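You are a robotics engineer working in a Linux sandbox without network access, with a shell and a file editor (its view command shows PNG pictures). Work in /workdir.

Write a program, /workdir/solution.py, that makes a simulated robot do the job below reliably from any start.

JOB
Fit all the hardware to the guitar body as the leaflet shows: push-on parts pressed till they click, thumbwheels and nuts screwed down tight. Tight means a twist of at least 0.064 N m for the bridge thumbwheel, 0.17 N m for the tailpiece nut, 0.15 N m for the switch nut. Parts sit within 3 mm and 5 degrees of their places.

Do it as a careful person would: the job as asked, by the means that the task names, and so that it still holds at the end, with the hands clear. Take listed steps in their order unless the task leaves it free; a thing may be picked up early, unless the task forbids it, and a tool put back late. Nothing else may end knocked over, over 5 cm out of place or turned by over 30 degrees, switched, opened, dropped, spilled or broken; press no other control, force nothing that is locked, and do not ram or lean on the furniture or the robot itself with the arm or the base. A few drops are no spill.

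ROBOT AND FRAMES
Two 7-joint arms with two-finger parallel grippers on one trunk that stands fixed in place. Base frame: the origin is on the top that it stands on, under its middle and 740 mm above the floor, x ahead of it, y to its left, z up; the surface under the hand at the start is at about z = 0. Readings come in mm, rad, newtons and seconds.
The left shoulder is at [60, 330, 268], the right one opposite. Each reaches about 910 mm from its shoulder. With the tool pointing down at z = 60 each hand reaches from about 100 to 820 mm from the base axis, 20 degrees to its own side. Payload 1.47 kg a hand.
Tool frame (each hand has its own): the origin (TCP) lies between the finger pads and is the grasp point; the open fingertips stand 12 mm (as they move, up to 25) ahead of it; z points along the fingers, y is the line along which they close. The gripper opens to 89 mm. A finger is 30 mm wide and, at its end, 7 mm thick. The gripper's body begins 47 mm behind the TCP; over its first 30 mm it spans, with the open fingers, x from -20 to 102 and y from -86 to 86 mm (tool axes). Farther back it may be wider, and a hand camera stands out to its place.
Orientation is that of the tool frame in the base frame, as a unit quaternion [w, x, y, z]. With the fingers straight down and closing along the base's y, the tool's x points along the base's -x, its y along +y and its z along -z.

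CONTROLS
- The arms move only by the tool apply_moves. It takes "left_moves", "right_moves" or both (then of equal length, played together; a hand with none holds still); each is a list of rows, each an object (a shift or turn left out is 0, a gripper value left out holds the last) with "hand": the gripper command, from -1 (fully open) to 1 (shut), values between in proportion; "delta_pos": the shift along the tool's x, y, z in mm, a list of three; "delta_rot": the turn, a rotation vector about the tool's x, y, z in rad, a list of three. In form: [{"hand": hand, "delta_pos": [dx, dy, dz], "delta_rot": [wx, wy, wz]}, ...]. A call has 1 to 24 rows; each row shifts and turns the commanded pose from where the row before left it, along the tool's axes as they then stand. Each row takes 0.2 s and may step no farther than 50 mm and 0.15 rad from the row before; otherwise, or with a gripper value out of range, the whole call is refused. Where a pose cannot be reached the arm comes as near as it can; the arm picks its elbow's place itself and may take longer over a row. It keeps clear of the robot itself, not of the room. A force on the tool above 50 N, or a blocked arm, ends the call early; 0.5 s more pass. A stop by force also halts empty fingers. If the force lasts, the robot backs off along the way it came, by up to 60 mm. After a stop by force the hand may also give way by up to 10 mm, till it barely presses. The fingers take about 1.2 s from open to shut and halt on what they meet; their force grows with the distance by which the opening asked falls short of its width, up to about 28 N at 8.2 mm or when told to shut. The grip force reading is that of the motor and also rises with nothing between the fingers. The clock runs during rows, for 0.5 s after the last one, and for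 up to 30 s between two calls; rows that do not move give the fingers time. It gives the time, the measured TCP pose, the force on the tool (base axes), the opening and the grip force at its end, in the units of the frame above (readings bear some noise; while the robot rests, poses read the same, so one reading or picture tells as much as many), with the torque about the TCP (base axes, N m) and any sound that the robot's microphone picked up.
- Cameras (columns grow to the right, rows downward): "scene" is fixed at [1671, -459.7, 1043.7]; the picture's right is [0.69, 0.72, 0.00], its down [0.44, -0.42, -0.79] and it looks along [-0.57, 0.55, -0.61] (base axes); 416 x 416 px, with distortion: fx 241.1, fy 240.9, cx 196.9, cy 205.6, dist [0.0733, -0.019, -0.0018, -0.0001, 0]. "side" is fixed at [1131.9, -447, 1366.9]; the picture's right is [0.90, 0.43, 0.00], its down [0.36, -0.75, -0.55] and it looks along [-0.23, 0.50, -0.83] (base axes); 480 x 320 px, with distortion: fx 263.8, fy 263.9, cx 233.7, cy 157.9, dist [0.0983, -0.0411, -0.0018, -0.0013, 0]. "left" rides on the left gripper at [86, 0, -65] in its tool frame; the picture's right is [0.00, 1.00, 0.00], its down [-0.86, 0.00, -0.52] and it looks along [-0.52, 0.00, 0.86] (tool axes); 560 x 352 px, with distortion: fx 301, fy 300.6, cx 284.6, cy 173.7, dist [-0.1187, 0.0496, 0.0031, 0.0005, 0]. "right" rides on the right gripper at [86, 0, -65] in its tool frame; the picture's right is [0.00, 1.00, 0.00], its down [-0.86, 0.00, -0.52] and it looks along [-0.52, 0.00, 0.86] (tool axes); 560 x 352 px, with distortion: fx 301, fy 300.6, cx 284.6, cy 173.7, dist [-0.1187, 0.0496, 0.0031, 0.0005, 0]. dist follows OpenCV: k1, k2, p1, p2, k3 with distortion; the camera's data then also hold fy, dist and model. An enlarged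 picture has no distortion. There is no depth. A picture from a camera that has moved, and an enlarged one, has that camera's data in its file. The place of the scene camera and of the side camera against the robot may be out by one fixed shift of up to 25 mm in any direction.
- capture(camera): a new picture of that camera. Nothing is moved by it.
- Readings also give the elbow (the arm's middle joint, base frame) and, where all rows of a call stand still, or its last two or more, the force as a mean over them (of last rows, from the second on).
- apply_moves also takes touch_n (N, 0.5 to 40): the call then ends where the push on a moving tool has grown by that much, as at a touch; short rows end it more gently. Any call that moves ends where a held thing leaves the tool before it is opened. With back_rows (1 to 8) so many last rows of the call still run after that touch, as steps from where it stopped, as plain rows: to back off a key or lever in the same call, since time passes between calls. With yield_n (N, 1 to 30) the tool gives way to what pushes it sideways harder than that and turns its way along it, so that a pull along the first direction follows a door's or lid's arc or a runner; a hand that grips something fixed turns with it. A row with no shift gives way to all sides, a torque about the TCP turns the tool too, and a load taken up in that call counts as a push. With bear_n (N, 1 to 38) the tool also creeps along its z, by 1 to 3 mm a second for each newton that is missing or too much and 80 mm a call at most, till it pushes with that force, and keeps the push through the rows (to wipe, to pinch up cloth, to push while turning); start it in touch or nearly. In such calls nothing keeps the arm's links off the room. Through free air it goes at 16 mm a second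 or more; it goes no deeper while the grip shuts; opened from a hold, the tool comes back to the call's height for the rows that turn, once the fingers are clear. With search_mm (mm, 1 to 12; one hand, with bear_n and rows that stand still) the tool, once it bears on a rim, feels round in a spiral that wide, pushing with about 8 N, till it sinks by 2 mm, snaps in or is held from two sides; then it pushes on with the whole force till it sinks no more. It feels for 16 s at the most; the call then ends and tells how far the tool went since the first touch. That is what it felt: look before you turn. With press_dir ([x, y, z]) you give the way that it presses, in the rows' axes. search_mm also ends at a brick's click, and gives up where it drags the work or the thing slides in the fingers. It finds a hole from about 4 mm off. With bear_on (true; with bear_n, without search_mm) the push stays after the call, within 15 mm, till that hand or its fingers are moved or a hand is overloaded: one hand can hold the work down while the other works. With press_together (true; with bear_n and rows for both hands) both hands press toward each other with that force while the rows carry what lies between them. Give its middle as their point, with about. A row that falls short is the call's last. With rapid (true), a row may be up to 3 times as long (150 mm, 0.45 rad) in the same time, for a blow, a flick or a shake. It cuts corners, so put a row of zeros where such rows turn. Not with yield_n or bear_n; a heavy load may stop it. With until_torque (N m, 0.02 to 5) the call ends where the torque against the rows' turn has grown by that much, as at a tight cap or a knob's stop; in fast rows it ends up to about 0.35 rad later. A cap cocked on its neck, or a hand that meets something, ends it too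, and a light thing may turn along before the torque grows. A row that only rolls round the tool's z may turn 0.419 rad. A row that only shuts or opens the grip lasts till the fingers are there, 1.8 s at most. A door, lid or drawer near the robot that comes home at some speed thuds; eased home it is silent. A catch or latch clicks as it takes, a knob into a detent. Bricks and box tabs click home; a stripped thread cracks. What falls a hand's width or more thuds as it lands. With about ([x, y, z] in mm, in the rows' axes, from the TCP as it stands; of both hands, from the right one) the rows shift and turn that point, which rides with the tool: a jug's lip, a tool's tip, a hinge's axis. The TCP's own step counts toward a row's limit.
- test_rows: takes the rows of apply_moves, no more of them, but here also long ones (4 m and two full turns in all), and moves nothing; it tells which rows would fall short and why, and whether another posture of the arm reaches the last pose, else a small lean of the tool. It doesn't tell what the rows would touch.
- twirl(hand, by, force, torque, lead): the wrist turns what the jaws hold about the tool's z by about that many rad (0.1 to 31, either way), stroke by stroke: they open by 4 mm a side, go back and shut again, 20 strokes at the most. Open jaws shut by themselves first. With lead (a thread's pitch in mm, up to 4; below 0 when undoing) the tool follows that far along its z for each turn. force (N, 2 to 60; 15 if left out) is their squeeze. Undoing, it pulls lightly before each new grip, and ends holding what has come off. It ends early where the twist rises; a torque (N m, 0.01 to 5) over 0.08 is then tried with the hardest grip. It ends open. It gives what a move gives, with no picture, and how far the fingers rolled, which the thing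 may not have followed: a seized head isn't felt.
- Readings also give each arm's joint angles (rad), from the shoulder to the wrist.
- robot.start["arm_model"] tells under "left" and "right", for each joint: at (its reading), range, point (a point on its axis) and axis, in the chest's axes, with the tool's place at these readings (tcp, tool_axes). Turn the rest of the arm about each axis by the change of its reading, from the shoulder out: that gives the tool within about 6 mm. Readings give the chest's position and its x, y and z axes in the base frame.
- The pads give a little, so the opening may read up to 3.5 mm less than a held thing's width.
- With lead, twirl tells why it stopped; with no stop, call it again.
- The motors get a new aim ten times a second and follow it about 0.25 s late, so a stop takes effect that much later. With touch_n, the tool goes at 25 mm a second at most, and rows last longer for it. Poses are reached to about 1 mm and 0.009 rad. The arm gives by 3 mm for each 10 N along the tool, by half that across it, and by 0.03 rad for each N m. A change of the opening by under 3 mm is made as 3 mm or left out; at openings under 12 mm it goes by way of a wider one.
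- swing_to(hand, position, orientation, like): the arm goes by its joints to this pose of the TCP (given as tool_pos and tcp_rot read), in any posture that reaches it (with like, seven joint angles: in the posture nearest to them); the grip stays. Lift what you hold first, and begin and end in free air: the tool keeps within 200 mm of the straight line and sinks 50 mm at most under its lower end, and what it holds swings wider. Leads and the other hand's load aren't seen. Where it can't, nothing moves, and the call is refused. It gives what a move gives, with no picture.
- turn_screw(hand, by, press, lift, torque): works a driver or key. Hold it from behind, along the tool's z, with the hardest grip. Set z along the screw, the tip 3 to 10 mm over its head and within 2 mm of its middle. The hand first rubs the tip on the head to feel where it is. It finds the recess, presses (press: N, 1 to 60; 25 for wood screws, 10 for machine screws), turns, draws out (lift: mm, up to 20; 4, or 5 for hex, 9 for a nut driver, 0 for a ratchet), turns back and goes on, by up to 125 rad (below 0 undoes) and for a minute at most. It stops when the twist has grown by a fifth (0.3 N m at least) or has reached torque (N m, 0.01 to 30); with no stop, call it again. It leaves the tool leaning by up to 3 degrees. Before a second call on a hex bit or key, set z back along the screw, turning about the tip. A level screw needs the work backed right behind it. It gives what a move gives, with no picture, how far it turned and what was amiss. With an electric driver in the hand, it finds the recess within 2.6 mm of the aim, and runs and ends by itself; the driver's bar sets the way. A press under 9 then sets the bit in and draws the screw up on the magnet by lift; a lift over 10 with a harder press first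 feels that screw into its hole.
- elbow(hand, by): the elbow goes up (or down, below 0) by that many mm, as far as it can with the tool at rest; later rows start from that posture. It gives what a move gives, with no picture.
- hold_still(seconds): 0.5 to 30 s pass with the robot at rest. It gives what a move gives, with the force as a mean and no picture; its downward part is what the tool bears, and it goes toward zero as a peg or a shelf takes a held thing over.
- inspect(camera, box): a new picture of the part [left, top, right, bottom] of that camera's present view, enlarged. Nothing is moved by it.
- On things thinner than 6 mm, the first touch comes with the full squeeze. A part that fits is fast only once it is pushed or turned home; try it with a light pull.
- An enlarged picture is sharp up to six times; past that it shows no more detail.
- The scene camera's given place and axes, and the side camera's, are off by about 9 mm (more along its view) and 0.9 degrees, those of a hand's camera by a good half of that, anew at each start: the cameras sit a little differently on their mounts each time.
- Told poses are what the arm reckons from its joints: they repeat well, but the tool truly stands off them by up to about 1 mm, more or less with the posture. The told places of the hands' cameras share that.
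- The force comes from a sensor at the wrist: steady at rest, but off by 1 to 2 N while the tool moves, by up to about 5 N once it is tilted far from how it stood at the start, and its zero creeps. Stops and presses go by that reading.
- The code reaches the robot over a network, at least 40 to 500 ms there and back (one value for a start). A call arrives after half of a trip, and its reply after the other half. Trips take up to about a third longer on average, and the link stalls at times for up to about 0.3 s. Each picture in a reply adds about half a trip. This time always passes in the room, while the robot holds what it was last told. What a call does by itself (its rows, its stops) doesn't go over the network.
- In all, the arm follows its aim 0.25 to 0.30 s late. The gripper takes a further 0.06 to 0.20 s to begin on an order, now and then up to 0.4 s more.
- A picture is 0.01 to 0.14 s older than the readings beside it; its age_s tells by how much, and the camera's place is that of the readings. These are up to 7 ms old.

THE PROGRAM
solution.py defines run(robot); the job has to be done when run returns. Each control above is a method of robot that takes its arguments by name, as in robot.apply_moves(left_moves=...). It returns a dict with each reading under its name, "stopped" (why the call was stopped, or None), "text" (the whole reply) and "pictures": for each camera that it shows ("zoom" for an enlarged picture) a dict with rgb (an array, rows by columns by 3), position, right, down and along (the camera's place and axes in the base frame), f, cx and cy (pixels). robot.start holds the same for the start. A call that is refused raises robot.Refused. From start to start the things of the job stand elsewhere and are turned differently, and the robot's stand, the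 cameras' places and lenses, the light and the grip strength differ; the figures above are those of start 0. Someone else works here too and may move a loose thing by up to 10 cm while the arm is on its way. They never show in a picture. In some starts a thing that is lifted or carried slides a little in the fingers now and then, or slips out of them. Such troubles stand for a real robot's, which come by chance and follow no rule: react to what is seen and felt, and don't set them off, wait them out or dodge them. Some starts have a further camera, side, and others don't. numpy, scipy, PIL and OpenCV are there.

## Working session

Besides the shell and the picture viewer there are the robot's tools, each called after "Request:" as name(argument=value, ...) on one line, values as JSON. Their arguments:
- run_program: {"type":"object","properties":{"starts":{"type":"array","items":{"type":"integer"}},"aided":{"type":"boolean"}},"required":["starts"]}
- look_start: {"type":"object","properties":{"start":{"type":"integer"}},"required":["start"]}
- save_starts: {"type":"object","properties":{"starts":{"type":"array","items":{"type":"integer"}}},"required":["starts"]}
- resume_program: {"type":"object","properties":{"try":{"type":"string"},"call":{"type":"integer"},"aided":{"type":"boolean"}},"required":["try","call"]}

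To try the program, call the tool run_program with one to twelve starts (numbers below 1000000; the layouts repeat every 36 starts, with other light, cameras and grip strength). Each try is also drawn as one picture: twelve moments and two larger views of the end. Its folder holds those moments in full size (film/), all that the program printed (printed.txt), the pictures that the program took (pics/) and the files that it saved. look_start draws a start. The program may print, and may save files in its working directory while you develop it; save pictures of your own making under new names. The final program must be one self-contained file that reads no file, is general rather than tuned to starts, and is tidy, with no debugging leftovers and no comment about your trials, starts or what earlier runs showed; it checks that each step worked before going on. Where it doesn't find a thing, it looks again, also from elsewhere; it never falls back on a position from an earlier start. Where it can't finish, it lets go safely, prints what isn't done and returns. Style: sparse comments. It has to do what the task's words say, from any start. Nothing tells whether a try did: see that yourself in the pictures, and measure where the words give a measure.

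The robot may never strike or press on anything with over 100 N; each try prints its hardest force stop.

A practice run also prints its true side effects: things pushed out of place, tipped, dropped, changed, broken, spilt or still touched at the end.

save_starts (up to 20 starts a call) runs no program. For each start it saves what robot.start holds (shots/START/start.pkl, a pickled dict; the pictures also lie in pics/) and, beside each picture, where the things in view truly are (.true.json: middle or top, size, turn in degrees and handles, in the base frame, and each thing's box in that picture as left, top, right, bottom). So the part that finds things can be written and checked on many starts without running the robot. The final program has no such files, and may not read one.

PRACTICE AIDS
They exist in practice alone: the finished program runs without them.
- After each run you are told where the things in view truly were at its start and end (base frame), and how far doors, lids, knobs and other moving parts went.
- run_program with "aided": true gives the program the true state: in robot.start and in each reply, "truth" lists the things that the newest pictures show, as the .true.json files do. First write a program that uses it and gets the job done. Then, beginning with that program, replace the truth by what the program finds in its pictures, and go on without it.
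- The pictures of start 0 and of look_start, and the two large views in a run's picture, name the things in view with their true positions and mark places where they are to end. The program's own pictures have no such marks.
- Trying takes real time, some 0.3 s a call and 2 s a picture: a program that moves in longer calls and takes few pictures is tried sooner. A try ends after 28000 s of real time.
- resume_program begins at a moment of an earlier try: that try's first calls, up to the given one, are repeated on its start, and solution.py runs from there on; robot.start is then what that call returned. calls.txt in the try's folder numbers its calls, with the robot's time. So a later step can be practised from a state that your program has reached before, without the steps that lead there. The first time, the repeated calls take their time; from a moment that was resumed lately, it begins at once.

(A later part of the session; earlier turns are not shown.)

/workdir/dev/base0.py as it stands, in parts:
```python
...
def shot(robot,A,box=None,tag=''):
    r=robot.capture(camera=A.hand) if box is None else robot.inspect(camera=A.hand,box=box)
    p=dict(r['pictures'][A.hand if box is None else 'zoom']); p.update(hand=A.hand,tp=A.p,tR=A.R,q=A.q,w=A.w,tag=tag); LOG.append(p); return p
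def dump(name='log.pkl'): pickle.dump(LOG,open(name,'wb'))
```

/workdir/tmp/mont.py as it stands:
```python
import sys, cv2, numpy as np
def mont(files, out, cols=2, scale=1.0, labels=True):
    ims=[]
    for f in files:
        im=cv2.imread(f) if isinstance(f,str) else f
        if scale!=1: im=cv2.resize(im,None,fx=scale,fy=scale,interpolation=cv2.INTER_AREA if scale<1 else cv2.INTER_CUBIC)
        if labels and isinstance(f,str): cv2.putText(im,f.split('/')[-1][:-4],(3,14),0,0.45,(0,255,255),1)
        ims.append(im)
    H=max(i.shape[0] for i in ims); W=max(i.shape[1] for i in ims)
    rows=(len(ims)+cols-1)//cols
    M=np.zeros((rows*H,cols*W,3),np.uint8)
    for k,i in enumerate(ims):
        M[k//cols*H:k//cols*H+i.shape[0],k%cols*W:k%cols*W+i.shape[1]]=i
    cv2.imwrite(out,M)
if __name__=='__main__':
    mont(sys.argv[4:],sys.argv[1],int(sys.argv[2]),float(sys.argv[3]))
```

Request:
run_program(starts=[0])

```text
start 0: the program ran to its end; ended at 157 s after 121 calls; force stops 0; side effects: none; picture: runs/008_start0/film.png
truly, at the start (base frame, mm): guitar body middle [539.0, -35.0, 35.0], turned 93.0 degrees; saddle bridge middle [337.0, 301.0, 7.0], turned -180.0 degrees; tailpiece middle [438.0, 377.0, 15.0], turned 90.0 degrees; switch washer middle [520.0, 255.0, 19.0], turned 90.0 degrees; black pickup middle [659.0, -312.0, 22.0], turned -19.0 degrees; pickup ring middle [512.0, -319.0, 12.0], turned 87.0 degrees; cream pickup middle [613.0, -411.0, 22.0], turned 82.0 degrees; pickup ring middle [498.0, -441.0, 12.0], turned -167.0 degrees; bridge thumbwheel middle [520.0, 315.0, 12.0], turned 90.0 degrees; tailpiece nut middle [420.0, 266.0, 16.0], turned 131.0 degrees; bridge thumbwheel middle [534.0, 379.0, 12.0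], turned 34.0 degrees; tailpiece nut middle [463.0, 264.0, 16.0], turned -104.0 degrees; volume knob middle [583.0, 264.0, 17.0], turned -42.0 degrees; volume knob middle [398.0, 461.0, 9.0], turned 62.0 degrees; tone knob middle [616.0, 346.0, 17.0], turned -65.0 degrees; tone knob middle [609.0, 474.0, 9.0], turned -96.0 degrees
truly, at the end (base frame, mm): guitar body middle [539.0, -35.0, 35.0], turned 93.0 degrees; saddle bridge middle [337.0, 301.0, 7.0], turned -180.0 degrees; tailpiece middle [438.0, 377.0, 15.0], turned 90.0 degrees; switch washer middle [520.0, 255.0, 19.0], turned 90.0 degrees; black pickup middle [659.0, -312.0, 22.0], turned -19.0 degrees; pickup ring middle [512.0, -319.0, 12.0], turned 87.0 degrees; cream pickup middle [613.0, -411.0, 22.0], turned 82.0 degrees; pickup ring middle [498.0, -441.0, 12.0], turned -167.0 degrees; tailpiece nut middle [420.0, 266.0, 16.0], turned 131.0 degrees; tailpiece nut middle [463.0, 264.0, 16.0], turned -104.0 degrees; volume knob middle [398.0, 461.0, 9.0], turned 62.0 degrees; switch tip middle [449.0, 462.0, 6.0], turned 154.0 degrees; pickguard middle [417.0, -359.0, 20.0], turned 90.0 degrees; pickup board middle [520.0, -365.0, 9.0], turned 90.0 degrees; fittings board middle [520.0, 315.0, 12.0], turned 90.0 degrees
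  0.665  0.429  1.283 -0.276  1.253  0.147]
right [538.691  37.504 209.829] [-0.391 -0.504  0.371] [-0.035  0.489  0.756  1.635 -0.124  1.021 -1.045]
right [484.099  47.175 219.96 ] [ 0.501  0.425 -0.36 ] [-0.009  0.503  0.929  1.607 -0.419  1.248 -1.848]
right [482.261  52.949 151.4  ] [-0.261  0.251 -0.8  ] [ 0.569  0.412  0.195  1.733 -0.091  1.007  2.241]
right [476.322  71.297 171.508] [-0.222  0.703  0.692] [ 0.548  0.36   0.335  1.794 -0.436  0.951  1.438]
right [507.401  96.097 185.68 ] [-0.101 -0.297  0.12 ] [ 0.372  0.602  0.536  1.414 -0.314  1.211  0.18 ]
right [477.82   77.299 209.829] [-0.02  -0.199  0.071] [-0.072  0.468  0.915  1.73  -0.175  0.997 -1.007]
right [422.471  80.503 219.96 ] [ 0.229 -1.103 -0.06 ] [-0.038  0.471  1.07   1.712 -0.436  1.225 -1.829]
left [503.237 -73.852 151.4  ] [-0.537 -0.048 -1.2  ] [ 0.112  0.668  0.833  1.56  -0.529  1.154 -1.864]
left [520.946 -66.217 171.508] [-0.146 -0.183 -0.408] [ 0.035  0.557  0.742  1.66  -0.169  0.948 -1.042]
left [548.554 -94.83  185.68 ] [0.446 0.73  0.12 ] [ 0.463  0.693  0.393  1.229 -0.264  1.265  0.14 ]
left [527.062 -67.144 209.829] [ 0.238 -0.656  0.671] [ 0.649  0.429  0.162  1.564 -0.335  1.08   1.326]
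left [525.055 -11.739 219.96 ] [ 0.045  0.339 -0.66 ] [ 0.602  0.372  0.037  1.581 -0.012  1.192  2.124]
left [524.145  33.332 151.4  ] [-0.045 -0.032 -1.2  ] [ 0.051  0.403  0.586  1.822 -0.258  0.993 -1.998]
left [540.283  43.89  171.508] [0.017 0.31  0.192] [ 0.016  0.319  0.49   1.883  0.103  0.881 -1.23 ]
left [572.388  20.432 185.68 ] [-0.188  0.168  0.02 ] [ 0.353  0.48   0.243  1.534 -0.126  1.145  0.079]
left [546.468  44.024 209.829] [ 0.532 -0.624  0.071] [ 0.559  0.26   0.058  1.803 -0.293  0.998  1.326]
left [534.993  98.265 219.96 ] [-0.093  0.935 -0.06 ] [ 0.499  0.199 -0.052  1.819  0.017  1.124  2.093]
left [454.118  73.397 151.4  ] [ 0.982  0.703 -0.1  ] [ 0.391  0.099  0.187  2.154 -0.021  0.894 -2.157]
left [470.299  83.888 171.508] [-1.099  0.312  0.092] [ 0.332  0.031  0.124  2.21   0.316  0.831 -1.393]
left [502.308  60.3   185.68 ] [ 0.192 -0.4   -0.08 ] [ 0.456  0.201  0.101  1.918 -0.031  1.023  0.024]
left [476.484  83.997 209.829] [ 0.216  0.203 -0.429] [ 0.539 -0.002  0.082  2.135 -0.286  0.929  1.34 ]
left [465.231 138.285 219.96 ] [0.169 0.415 0.14 ] [ 0.433 -0.058  0.007  2.129  0.003  1.073  2.086]
-1 88.9 0.0
-1 88.9 0.2
-0.5 66.9 0.1
-0.5 66.9 0.1
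0 44.0 0.1
0 44.9 0.1
0.4 26.8 0.1
0.4 26.8 0.0
0.7 12.8 0.1
0.7 12.8 0.1
1 0.0 22.4
1 0.0 22.5
```

```bash
cd /workdir; head -52 runs/008_start0/printed.txt | cut -c1-150; ls runs/008_start0; python3 - <<'EOF'
import pickle,sys,cv2
sys.path.insert(0,'tmp')
from mont import *
L=pickle.load(open('runs/008_start0/log.pkl','rb'))
mont([p['rgb'][:,:,::-1].copy() for p in L[:6]]+[np.clip((p['rgb'][:,:,::-1]/255.)**0.5*255,0,255).astype(np.uint8) for p in L[-12::2]],'tmp/a.png',3,1)
EOF
```

```text
[-0.203 -0.445 -0.     2.319 -0.     1.268 -0.203] 5.116988148701431e-30
[399.9 400.  279.7] [-0.19  -0.445 -0.009  2.32  -0.007  1.267 -0.194] 3.3
[-0.203 -0.445 -0.     2.319 -0.     1.268 -0.203] 6.015686515579934e-29
[ 400.4 -400.2  279.6] [-0.201 -0.443 -0.002  2.318 -0.002  1.269 -0.199] 6.8
time: 6.8
left_tool_pos: [399.9, 399.9, 279.8]
left_tcp_rot: [-0.002, 1.0, -0.001, 0.0]
left_wrist_force: [-0.1, -0.1, 0.1]
left_moment: [0.02, -0.02, -0.01]
left_grip_width: 88.9
left_grasp_force: 0.1
left_joint angles: [-0.188, -0.447, -0.009, 2.321, -0.009, 1.267, -0.195]
left_elbow: [-18.1, 316.1, 555.2]
right_tool_pos: [400.4, -400.2, 279.6]
right_tcp_rot: [0.001, 1.0, -0.002, -0.001]
right_wrist_force: [-0.2, 0.4, 0.1]
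right_moment: [-0.06, -0.02, 0.0]
right_grip_width: 88.9
right_grasp_force: 0.0
right_joint angles: [-0.201, -0.443, -0.002, 2.318, -0.002, 1.269, -0.199]
right_elbow: [-17.1, -313.9, 554.9]
chest position: [-0.0, 0.0, 267.9]
chest axes: [[1.0, 0.0, 0.0], [0.0, 1.0, 0.0], [0.0, 0.0, 1.0]]
[0, 0, 0] [ 400.6 -400.   279.6] [0.001, 1.0, -0.001, -0.002] [-0.2  0.3  0. ] 7.7
[0, 0, 0] [ 400.6 -400.   279.6] [0.001, 1.0, -0.001, -0.002] [-0.2  0.4 -0.2] 8.5
[0.2, 0, 0] [ 400.6 -400.   279.6] [0.001, 1.0, -0.001, -0.002] [-0.3  0.3  0. ] 9.3
[0.2, 0, 0] [ 400.6 -400.   279.6] [0.001, 1.0, -0.001, -0.002] [-0.2  0.4  0.1] 10.2
[0.2, 0, 0] [ 400.6 -400.   279.6] [0.001, 1.0, -0.001, -0.002] [-0.2  0.4  0.2] 11.0
[0.2, 0, 0] [ 400.6 -400.   279.6] [0.001, 1.0, -0.001, -0.002] [-0.3  0.5  0.2] 11.8
[-0.2, 0, 0] [ 400.6 -400.   279.6] [0.001, 1.0, -0.001, -0.002] [-0.2  0.3  0. ] 12.7
[-0.2, 0, 0] [ 400.6 -400.   279.6] [0.001, 1.0, -0.001, -0.002] [-0.1  0.3  0. ] 13.5
[-0.2, 0, 0] [ 400.6 -400.   279.6] [0.001, 1.0, -0.001, -0.002] [-0.1  0.3  0. ] 14.4
[0, 0.5, 0] [ 400.6 -400.   279.6] [0.001, 1.0, -0.001, -0.002] [-0.2  0.5  0.1] 15.2
[0, 0.5, 0] [ 400.1 -401.5  279.4] [0.001, 1.0, -0.001, -0.002] [-0.4  0.3 -0.2] 16.0
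[0, -0.5, 0] [ 400.3 -400.1  280.5] [0.001, 1.0, -0.001, -0.001] [-0.7  0.9 -0.1] 16.9
[0, 0, 1] [ 400.7 -400.1  279. ] [0.001, 1.0, -0.001, -0.002] [-0.3  0.6  0.3] 17.7
[0, 0, 1] [ 400.2 -400.2  278. ] [0.001, 1.0, -0.001, -0.002] [-0.3  0.1 -0.1] 18.5
[0, 0, -1] [ 400.4 -400.2  278.8] [0.001, 1.0, -0.001, -0.002] [-0.3  0.5 -0.1] 19.4
[10, 0, 0] [ 410.5 -400.7  278.8] [0.001, 1.0, -0.001, -0.002] [-0.2  0.4 -0.3] 20.2
[-10, 0, 0] [ 400.  -400.4  278.7] [0.001, 1.0, -0.001, -0.001] [ 0.   0.1 -0.1] 21.0
[40, 0, 0] [ 440.5 -400.4  278.7] [0.001, 1.0, -0.001, -0.002] [-0.4  0.4 -0.1] 22.1
[0, 0, 0] [ 439.8 -400.3  278.3] [0.001, 1.0, -0.001, -0.002] [-0.2  0.3 -0.2] 22.9
[-40, 0, 0] [ 400.2 -400.7  278.6] [0.001, 1.0, 0.0, 0.0] [0.1 0.1 0.2] 23.7
[0, 0, 0] [ 399.9 -400.4  279.1] [0.001, 1.0, -0.001, -0.002] [ 0.1  0.1 -0.1] 24.6
right [ 556.336 -126.805  151.4  ] [ 0.264  0.405 -0.3  ] [ 0.339  0.3    0.058  1.885 -0.024  0.958  2.189]
right [ 556.981 -107.531  171.508] [0.019 0.231 0.192] [ 0.361  0.239  0.148  1.946 -0.349  0.89   1.398]
right [594.636 -94.76  185.68 ] [ 0.264 -1.04  -1.38 ] [ 0.152  0.433  0.316  1.616 -0.141  1.112  0.084]
right [ 560.429 -102.395  209.829] [-0.429  0.095  1.071] [-0.141  0.236  0.532  1.878  0.127  0.958 -1.211]
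right [509.457 -80.584 219.96 ] [0.143 0.984 0.74 ] [-0.152  0.201  0.71   1.873 -0.143  1.119 -1.998]
right [540.246  12.802 151.4  ] [-0.646  0.298 -0.1  ] [ 0.574  0.469  0.059  1.635 -0.038  1.037  2.208]
right [536.5    31.719 171.508] [ 0.1   -0.519  0.992] [ 0.581  0.408  0.164  1.703 -0.36   0.963  1.379]
right [570.272  52.704 185.68 ] [ 0.228  0.496 -0.38 ] [ 0.358  0.665  0.429  1.283 -0.276  1.253  0.147]
calls.txt
film
film.png
log.pkl
pics
printed.txt
solution.py
```

View /workdir/tmp/a.png

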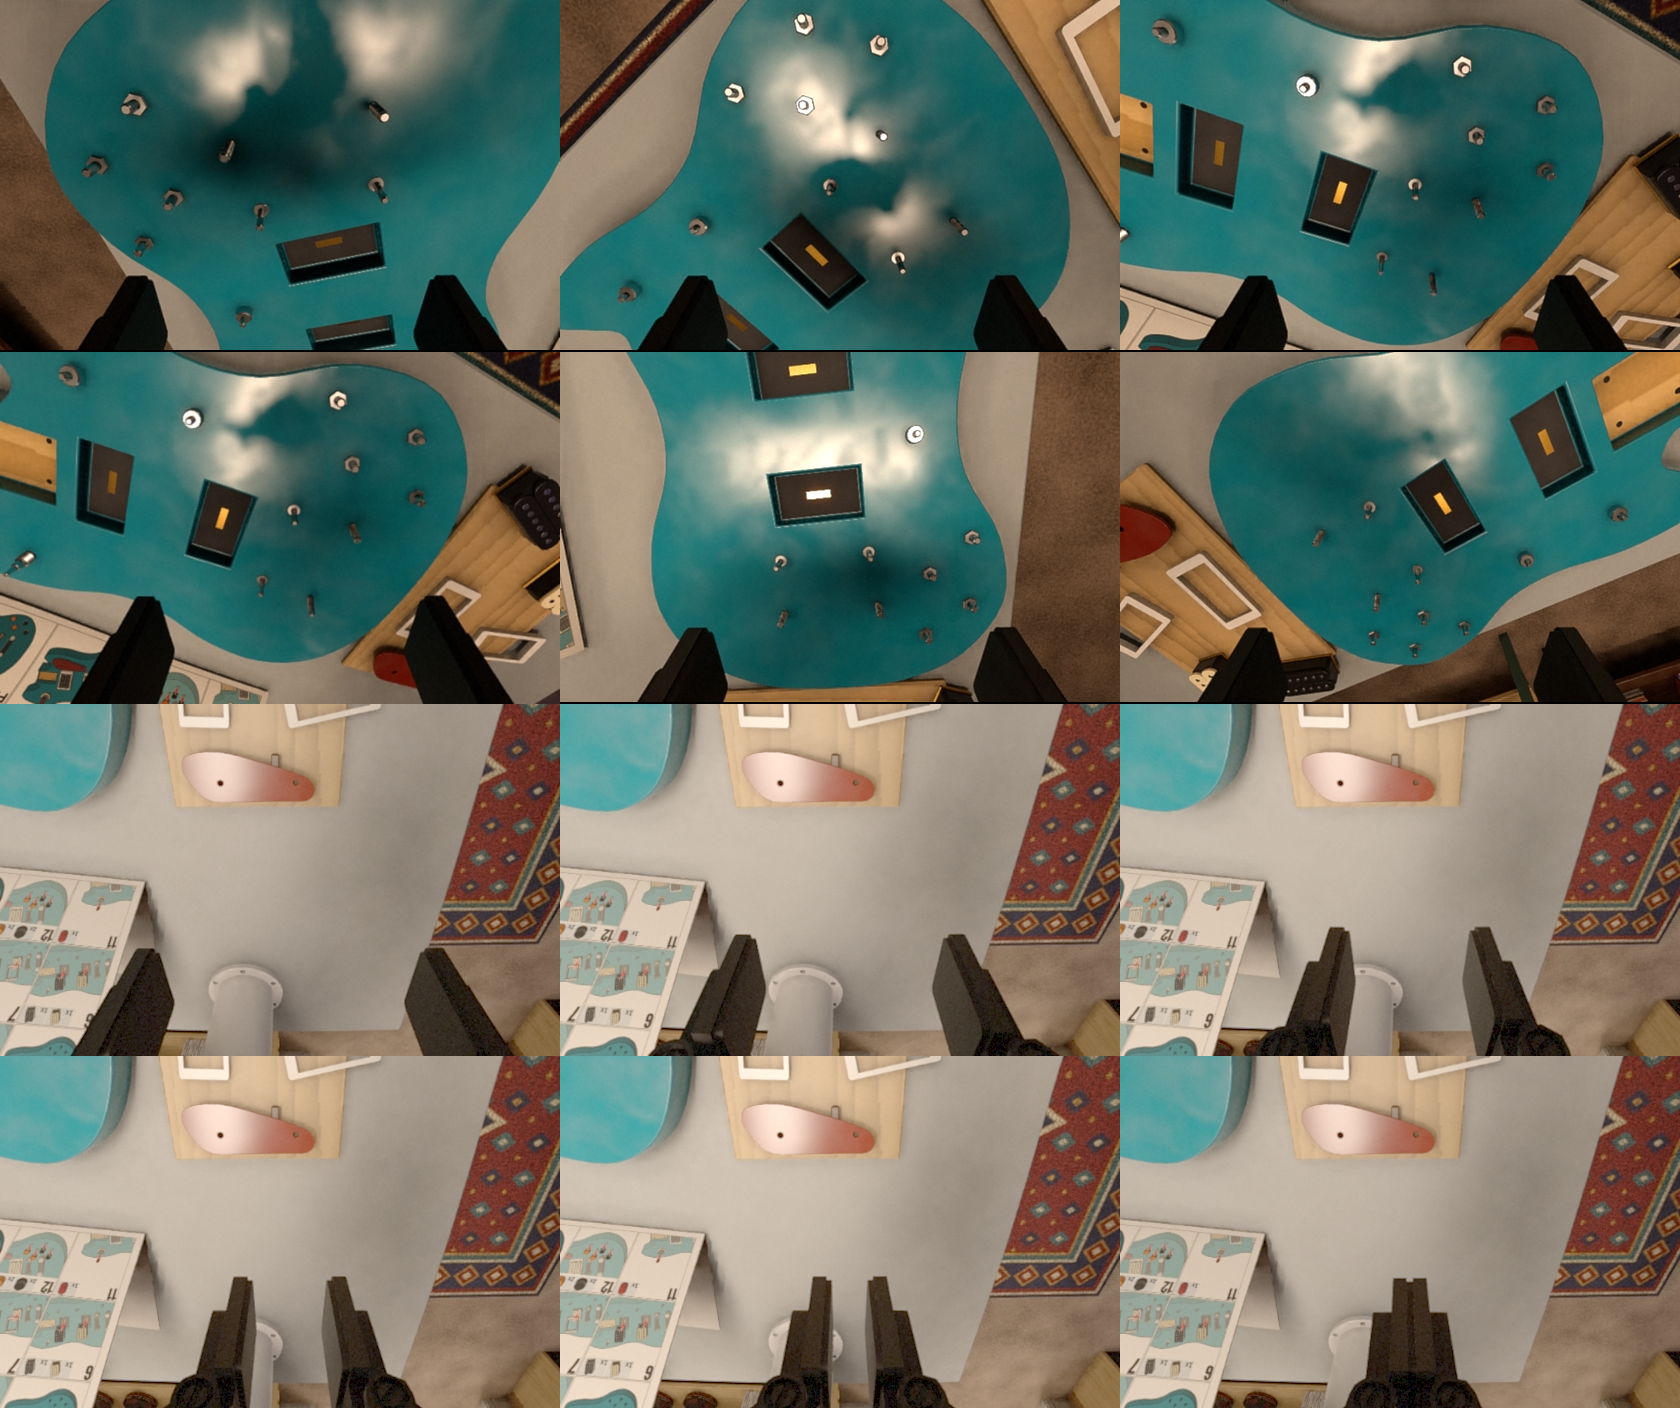

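```bash
cd /workdir; cat > dev/geo.py <<'EOF'
import numpy as np, cv2, math, pickle
from scipy.spatial.transform import Rotation as Rot
from scipy.optimize import least_squares
np.set_printoptions(precision=2,suppress=True,linewidth=200)
def rotv(v): return cv2.Rodrigues(np.asarray(v,float))[0]
def Rz(a): return rotv([0,0,a])
class View:
    def __init__(s,pic,fix=np.zeros(6)):
        s.pic=pic; s.rgb=pic['rgb']; A=np.array([pic['right'],pic['down'],pic['along']],float).T
        u,_,vt=np.linalg.svd(A); s.A0=u@vt; s.p0=np.array(pic['position'],float)
        s.f=np.array([pic['f'],pic.get('fy',pic['f'])]); s.c=np.array([pic['cx'],pic['cy']]); s.k=np.array(pic.get('dist',np.zeros(5)),float)
        s.set(fix)
    def set(s,fix):
        s.p=s.p0+s.A0@fix[:3]; s.A=s.A0@rotv(np.array(fix[3:6])/100); return s
    def project(s,P):
        d=(np.asarray(P,float)-s.p)@s.A; xy=d[...,:2]/np.maximum(d[...,2:],1.)
        if s.k.any():
            x,y=xy[...,0],xy[...,1]; r2=x*x+y*y; k1,k2,p1,p2,k3=s.k; g=1+r2*(k1+r2*(k2+r2*k3))
            xy=np.stack([x*g+2*p1*x*y+p2*(r2+2*x*x),y*g+p1*(r2+2*y*y)+2*p2*x*y],-1)
        return xy*s.f+s.c
    def ray(s,uv):
        uv=np.asarray(uv,float); K=np.array([[s.f[0],0,s.c[0]],[0,s.f[1],s.c[1]],[0,0,1]])
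        xy=cv2.undistortPointsIter(uv.reshape(-1,1,2),K,s.k,None,None,(3,20,1e-6)).reshape(uv.shape)
        return np.concatenate([xy,np.ones_like(xy[...,:1])],-1)@s.A.T
    def onz(s,uv,z):
        d=s.ray(uv); return s.p+d*((z-s.p[2])/d[...,2:])
    def sample(s,P):
        uv=s.project(P).astype(np.float32); return cv2.remap(s.rgb,uv[...,0],uv[...,1],cv2.INTER_LINEAR)
EOF
cat > tmp/boot.py <<'EOF'
import sys; sys.path[:0]=['dev','tmp']
from geo import *
L=[p for p in pickle.load(open('runs/008_start0/log.pkl','rb')) if p['tag']=='']
V=[View(p) for p in L]
X0=np.array([[540,-48,25.],[534,52,25.]])
obs=[]
for i,v in enumerate(V):
    im=v.rgb.astype(np.float32)
    for j in range(2):
        c=v.project(X0[j])
        if not(30<c[0]<530 and 30<c[1]<320): continue
        x0,y0=int(c[0])-30,int(c[1])-30; w=im[y0:y0+60,x0:x0+60]
        m=((w[...,0]>w[...,2]*1.9)&(w[...,0]>50)|(w[...,0]>230)).astype(np.uint8)
        n,lab,st,ce=cv2.connectedComponentsWithStats(m)
        ok=[k for k in range(1,n) if 60<st[k,4]<600 and st[k,0]>0 and st[k,1]>0 and st[k,0]+st[k,2]<60 and st[k,1]+st[k,3]<60]
        if len(ok)==1: obs.append((i,j,ce[ok[0]]+[x0,y0]))
print(len(obs))
def res(x):
    for v in V: v.set(x[:6] if v.pic['hand']=='left' else x[6:12])
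    X=x[12:].reshape(2,3)
    return np.r_[np.concatenate([V[i].project(X[j])-uv for i,j,uv in obs]),x[:12]*np.tile([.1,.1,.1,.5,.5,.5],2)]
s=least_squares(res,np.r_[np.zeros(12),X0.ravel()],loss='soft_l1')
print(s.x, np.median(abs(s.fun)))
print(s.fun[:-12].reshape(-1,2).T)
np.save('tmp/boot.npy',s.x)
EOF
python3 tmp/boot.py
```

```text
30
[  1.27   5.21  11.26   1.22  -1.18  -1.35  -1.92  -4.07   3.83  -0.42   0.43   0.15 538.95 -61.15  26.06 534.59  32.79  25.69] 0.3322520545299028
[[-0.69  0.16  0.65  0.62 -0.34  0.11 -0.89  0.92  0.87  0.61 -0.74 -0.33 -0.01 -0.46  0.51 -0.3  -0.36  0.53  0.25  0.96 -0.55  0.3  -0.28  0.46 -1.34 -0.26  0.   -0.25 -0.17 -0.11]
 [ 0.05 -0.66  0.02 -0.02  0.08  1.01 -0.41 -0.3   0.12  0.18  0.13  0.05  0.41  0.21 -0.27 -0.16 -0.21 -1.48  0.87  0.12  0.51 -0.03  0.76  0.2   0.12 -0.72 -0.43 -0.92  0.39 -0.06]]
```

```bash
cd /workdir; cat > tmp/ortho.py <<'EOF'
import sys; sys.path[:0]=['dev','tmp']
from geo import *
x=np.load('tmp/boot.npy')
L=[p for p in pickle.load(open('runs/008_start0/log.pkl','rb')) if p['tag']=='']
V=[View(p,x[:6] if p['hand']=='left' else x[6:12]) for p in L]
a=x[15:18]-x[12:15]; yaw=math.atan2(a[1],a[0]); print(np.degrees(yaw))
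O=np.array([539.,-35,0]); R=Rz(yaw)
def ortho(z,res=0.33):
    u,w=np.meshgrid(np.arange(-220,220,res),np.arange(160,-160,-res))
    P=np.stack([u,w,np.full_like(u,z)],-1)@R.T+O
    S=[]
    for v in V:
        im=v.sample(P).astype(np.float16); uv=v.project(P); d=(P-v.p)@v.A
        bad=(uv[...,0]<1)|(uv[...,0]>558)|(uv[...,1]<1)|(uv[...,1]>270)|(abs(d[...,0])>d[...,2]*1.1)|(abs(d[...,1])>d[...,2]*.8)
        im[bad]=np.nan; S.append(im)
    return np.array(S)
import warnings; warnings.simplefilter('ignore')
if 1:
  for z in (36,38,39,40,41,42,44):
    S=ortho(z,1.).astype(np.float32); t=(S[...,0]<0.5*S[...,1]).astype(np.float32); t[np.isnan(S[...,0])]=np.nan
    print(z,np.nanmean(np.nanstd(t,0)[:, :100]))
S=ortho(40,0.33)
M=np.zeros(S.shape[1:],np.uint8)
for r in range(0,len(M),50): M[r:r+50]=np.nan_to_num(np.nanmedian(S[:,r:r+50].astype(np.float32),0))
for u in range(-200,220,20):
    c=int((u+220)/.33); cv2.line(M,(c,0),(c,8),(255,255,0)); cv2.putText(M,str(u),(c-12,20),0,.4,(255,255,0))
for w in range(-140,160,20):
    c=int((160-w)/.33); cv2.line(M,(0,c),(8,c),(255,255,0)); cv2.putText(M,str(w),(10,c+4),0,.4,(255,255,0))
cv2.imwrite('tmp/a.png',M[:,:,::-1])
EOF
python3 tmp/ortho.py
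```

```text
92.66066119170615
36 0.15559722
38 0.14763391
39 0.1440955
40 0.14108197
41 0.13914047
42 0.1383446
44 0.13820176
```

View /workdir/tmp/a.png

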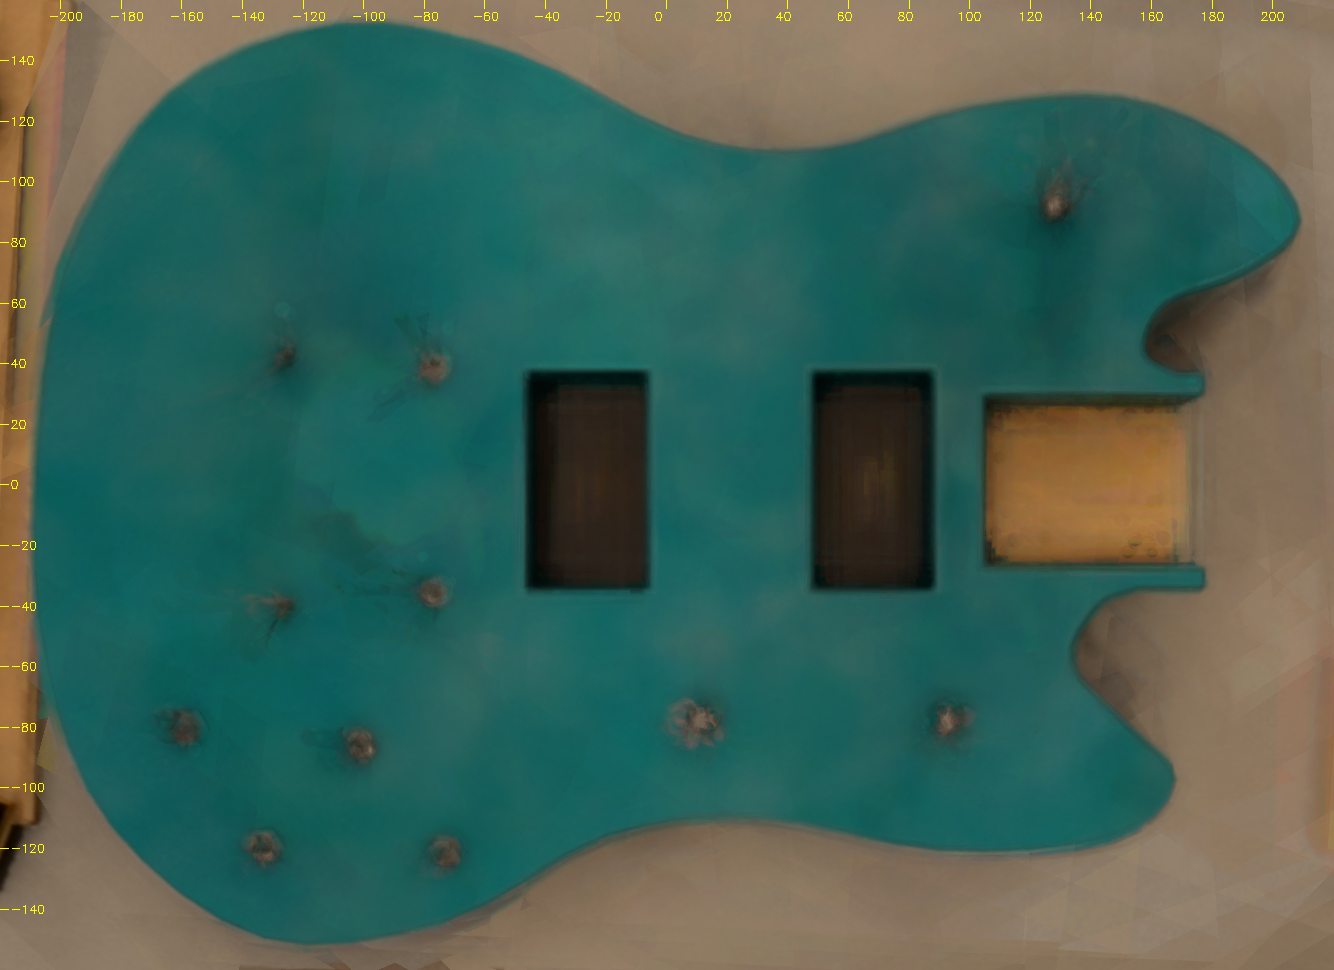

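```bash
cd /workdir; cat > tmp/starts.py <<'EOF'
import sys; sys.path[:0]=['dev','tmp']
from geo import *
import json
from mont import mont
for hand,out in (('left','tmp/a.png'),('right','tmp/b.png')):
    ims=[]
    for s in range(36):
        d=pickle.load(open(f'shots/{s}/start.pkl','rb'))
        T=json.load(open(f'shots/{s}/pics/000_side.true.json'))['things']
        y0=[t for t in T if t['name']=='switch washer'][0]['centre'][1]-255
        if hand=='left': y,x=np.meshgrid(np.arange(170,500,1.05)+y0,np.arange(320,680,1.15))
        else: y,x=np.meshgrid(np.arange(-540,-240,1.3)+y0,np.arange(360,710,1.3))
        im=View(d['pictures'][hand]).sample(np.stack([x,y,x*0+15],-1))[:,:,::-1].copy()
        cv2.putText(im,str(s),(3,18),0,.6,(0,255,255),2); ims.append(im)
    mont(ims,out,6 if hand=='left' else 9)
EOF
python3 tmp/starts.py
```

```text
(no output)
```

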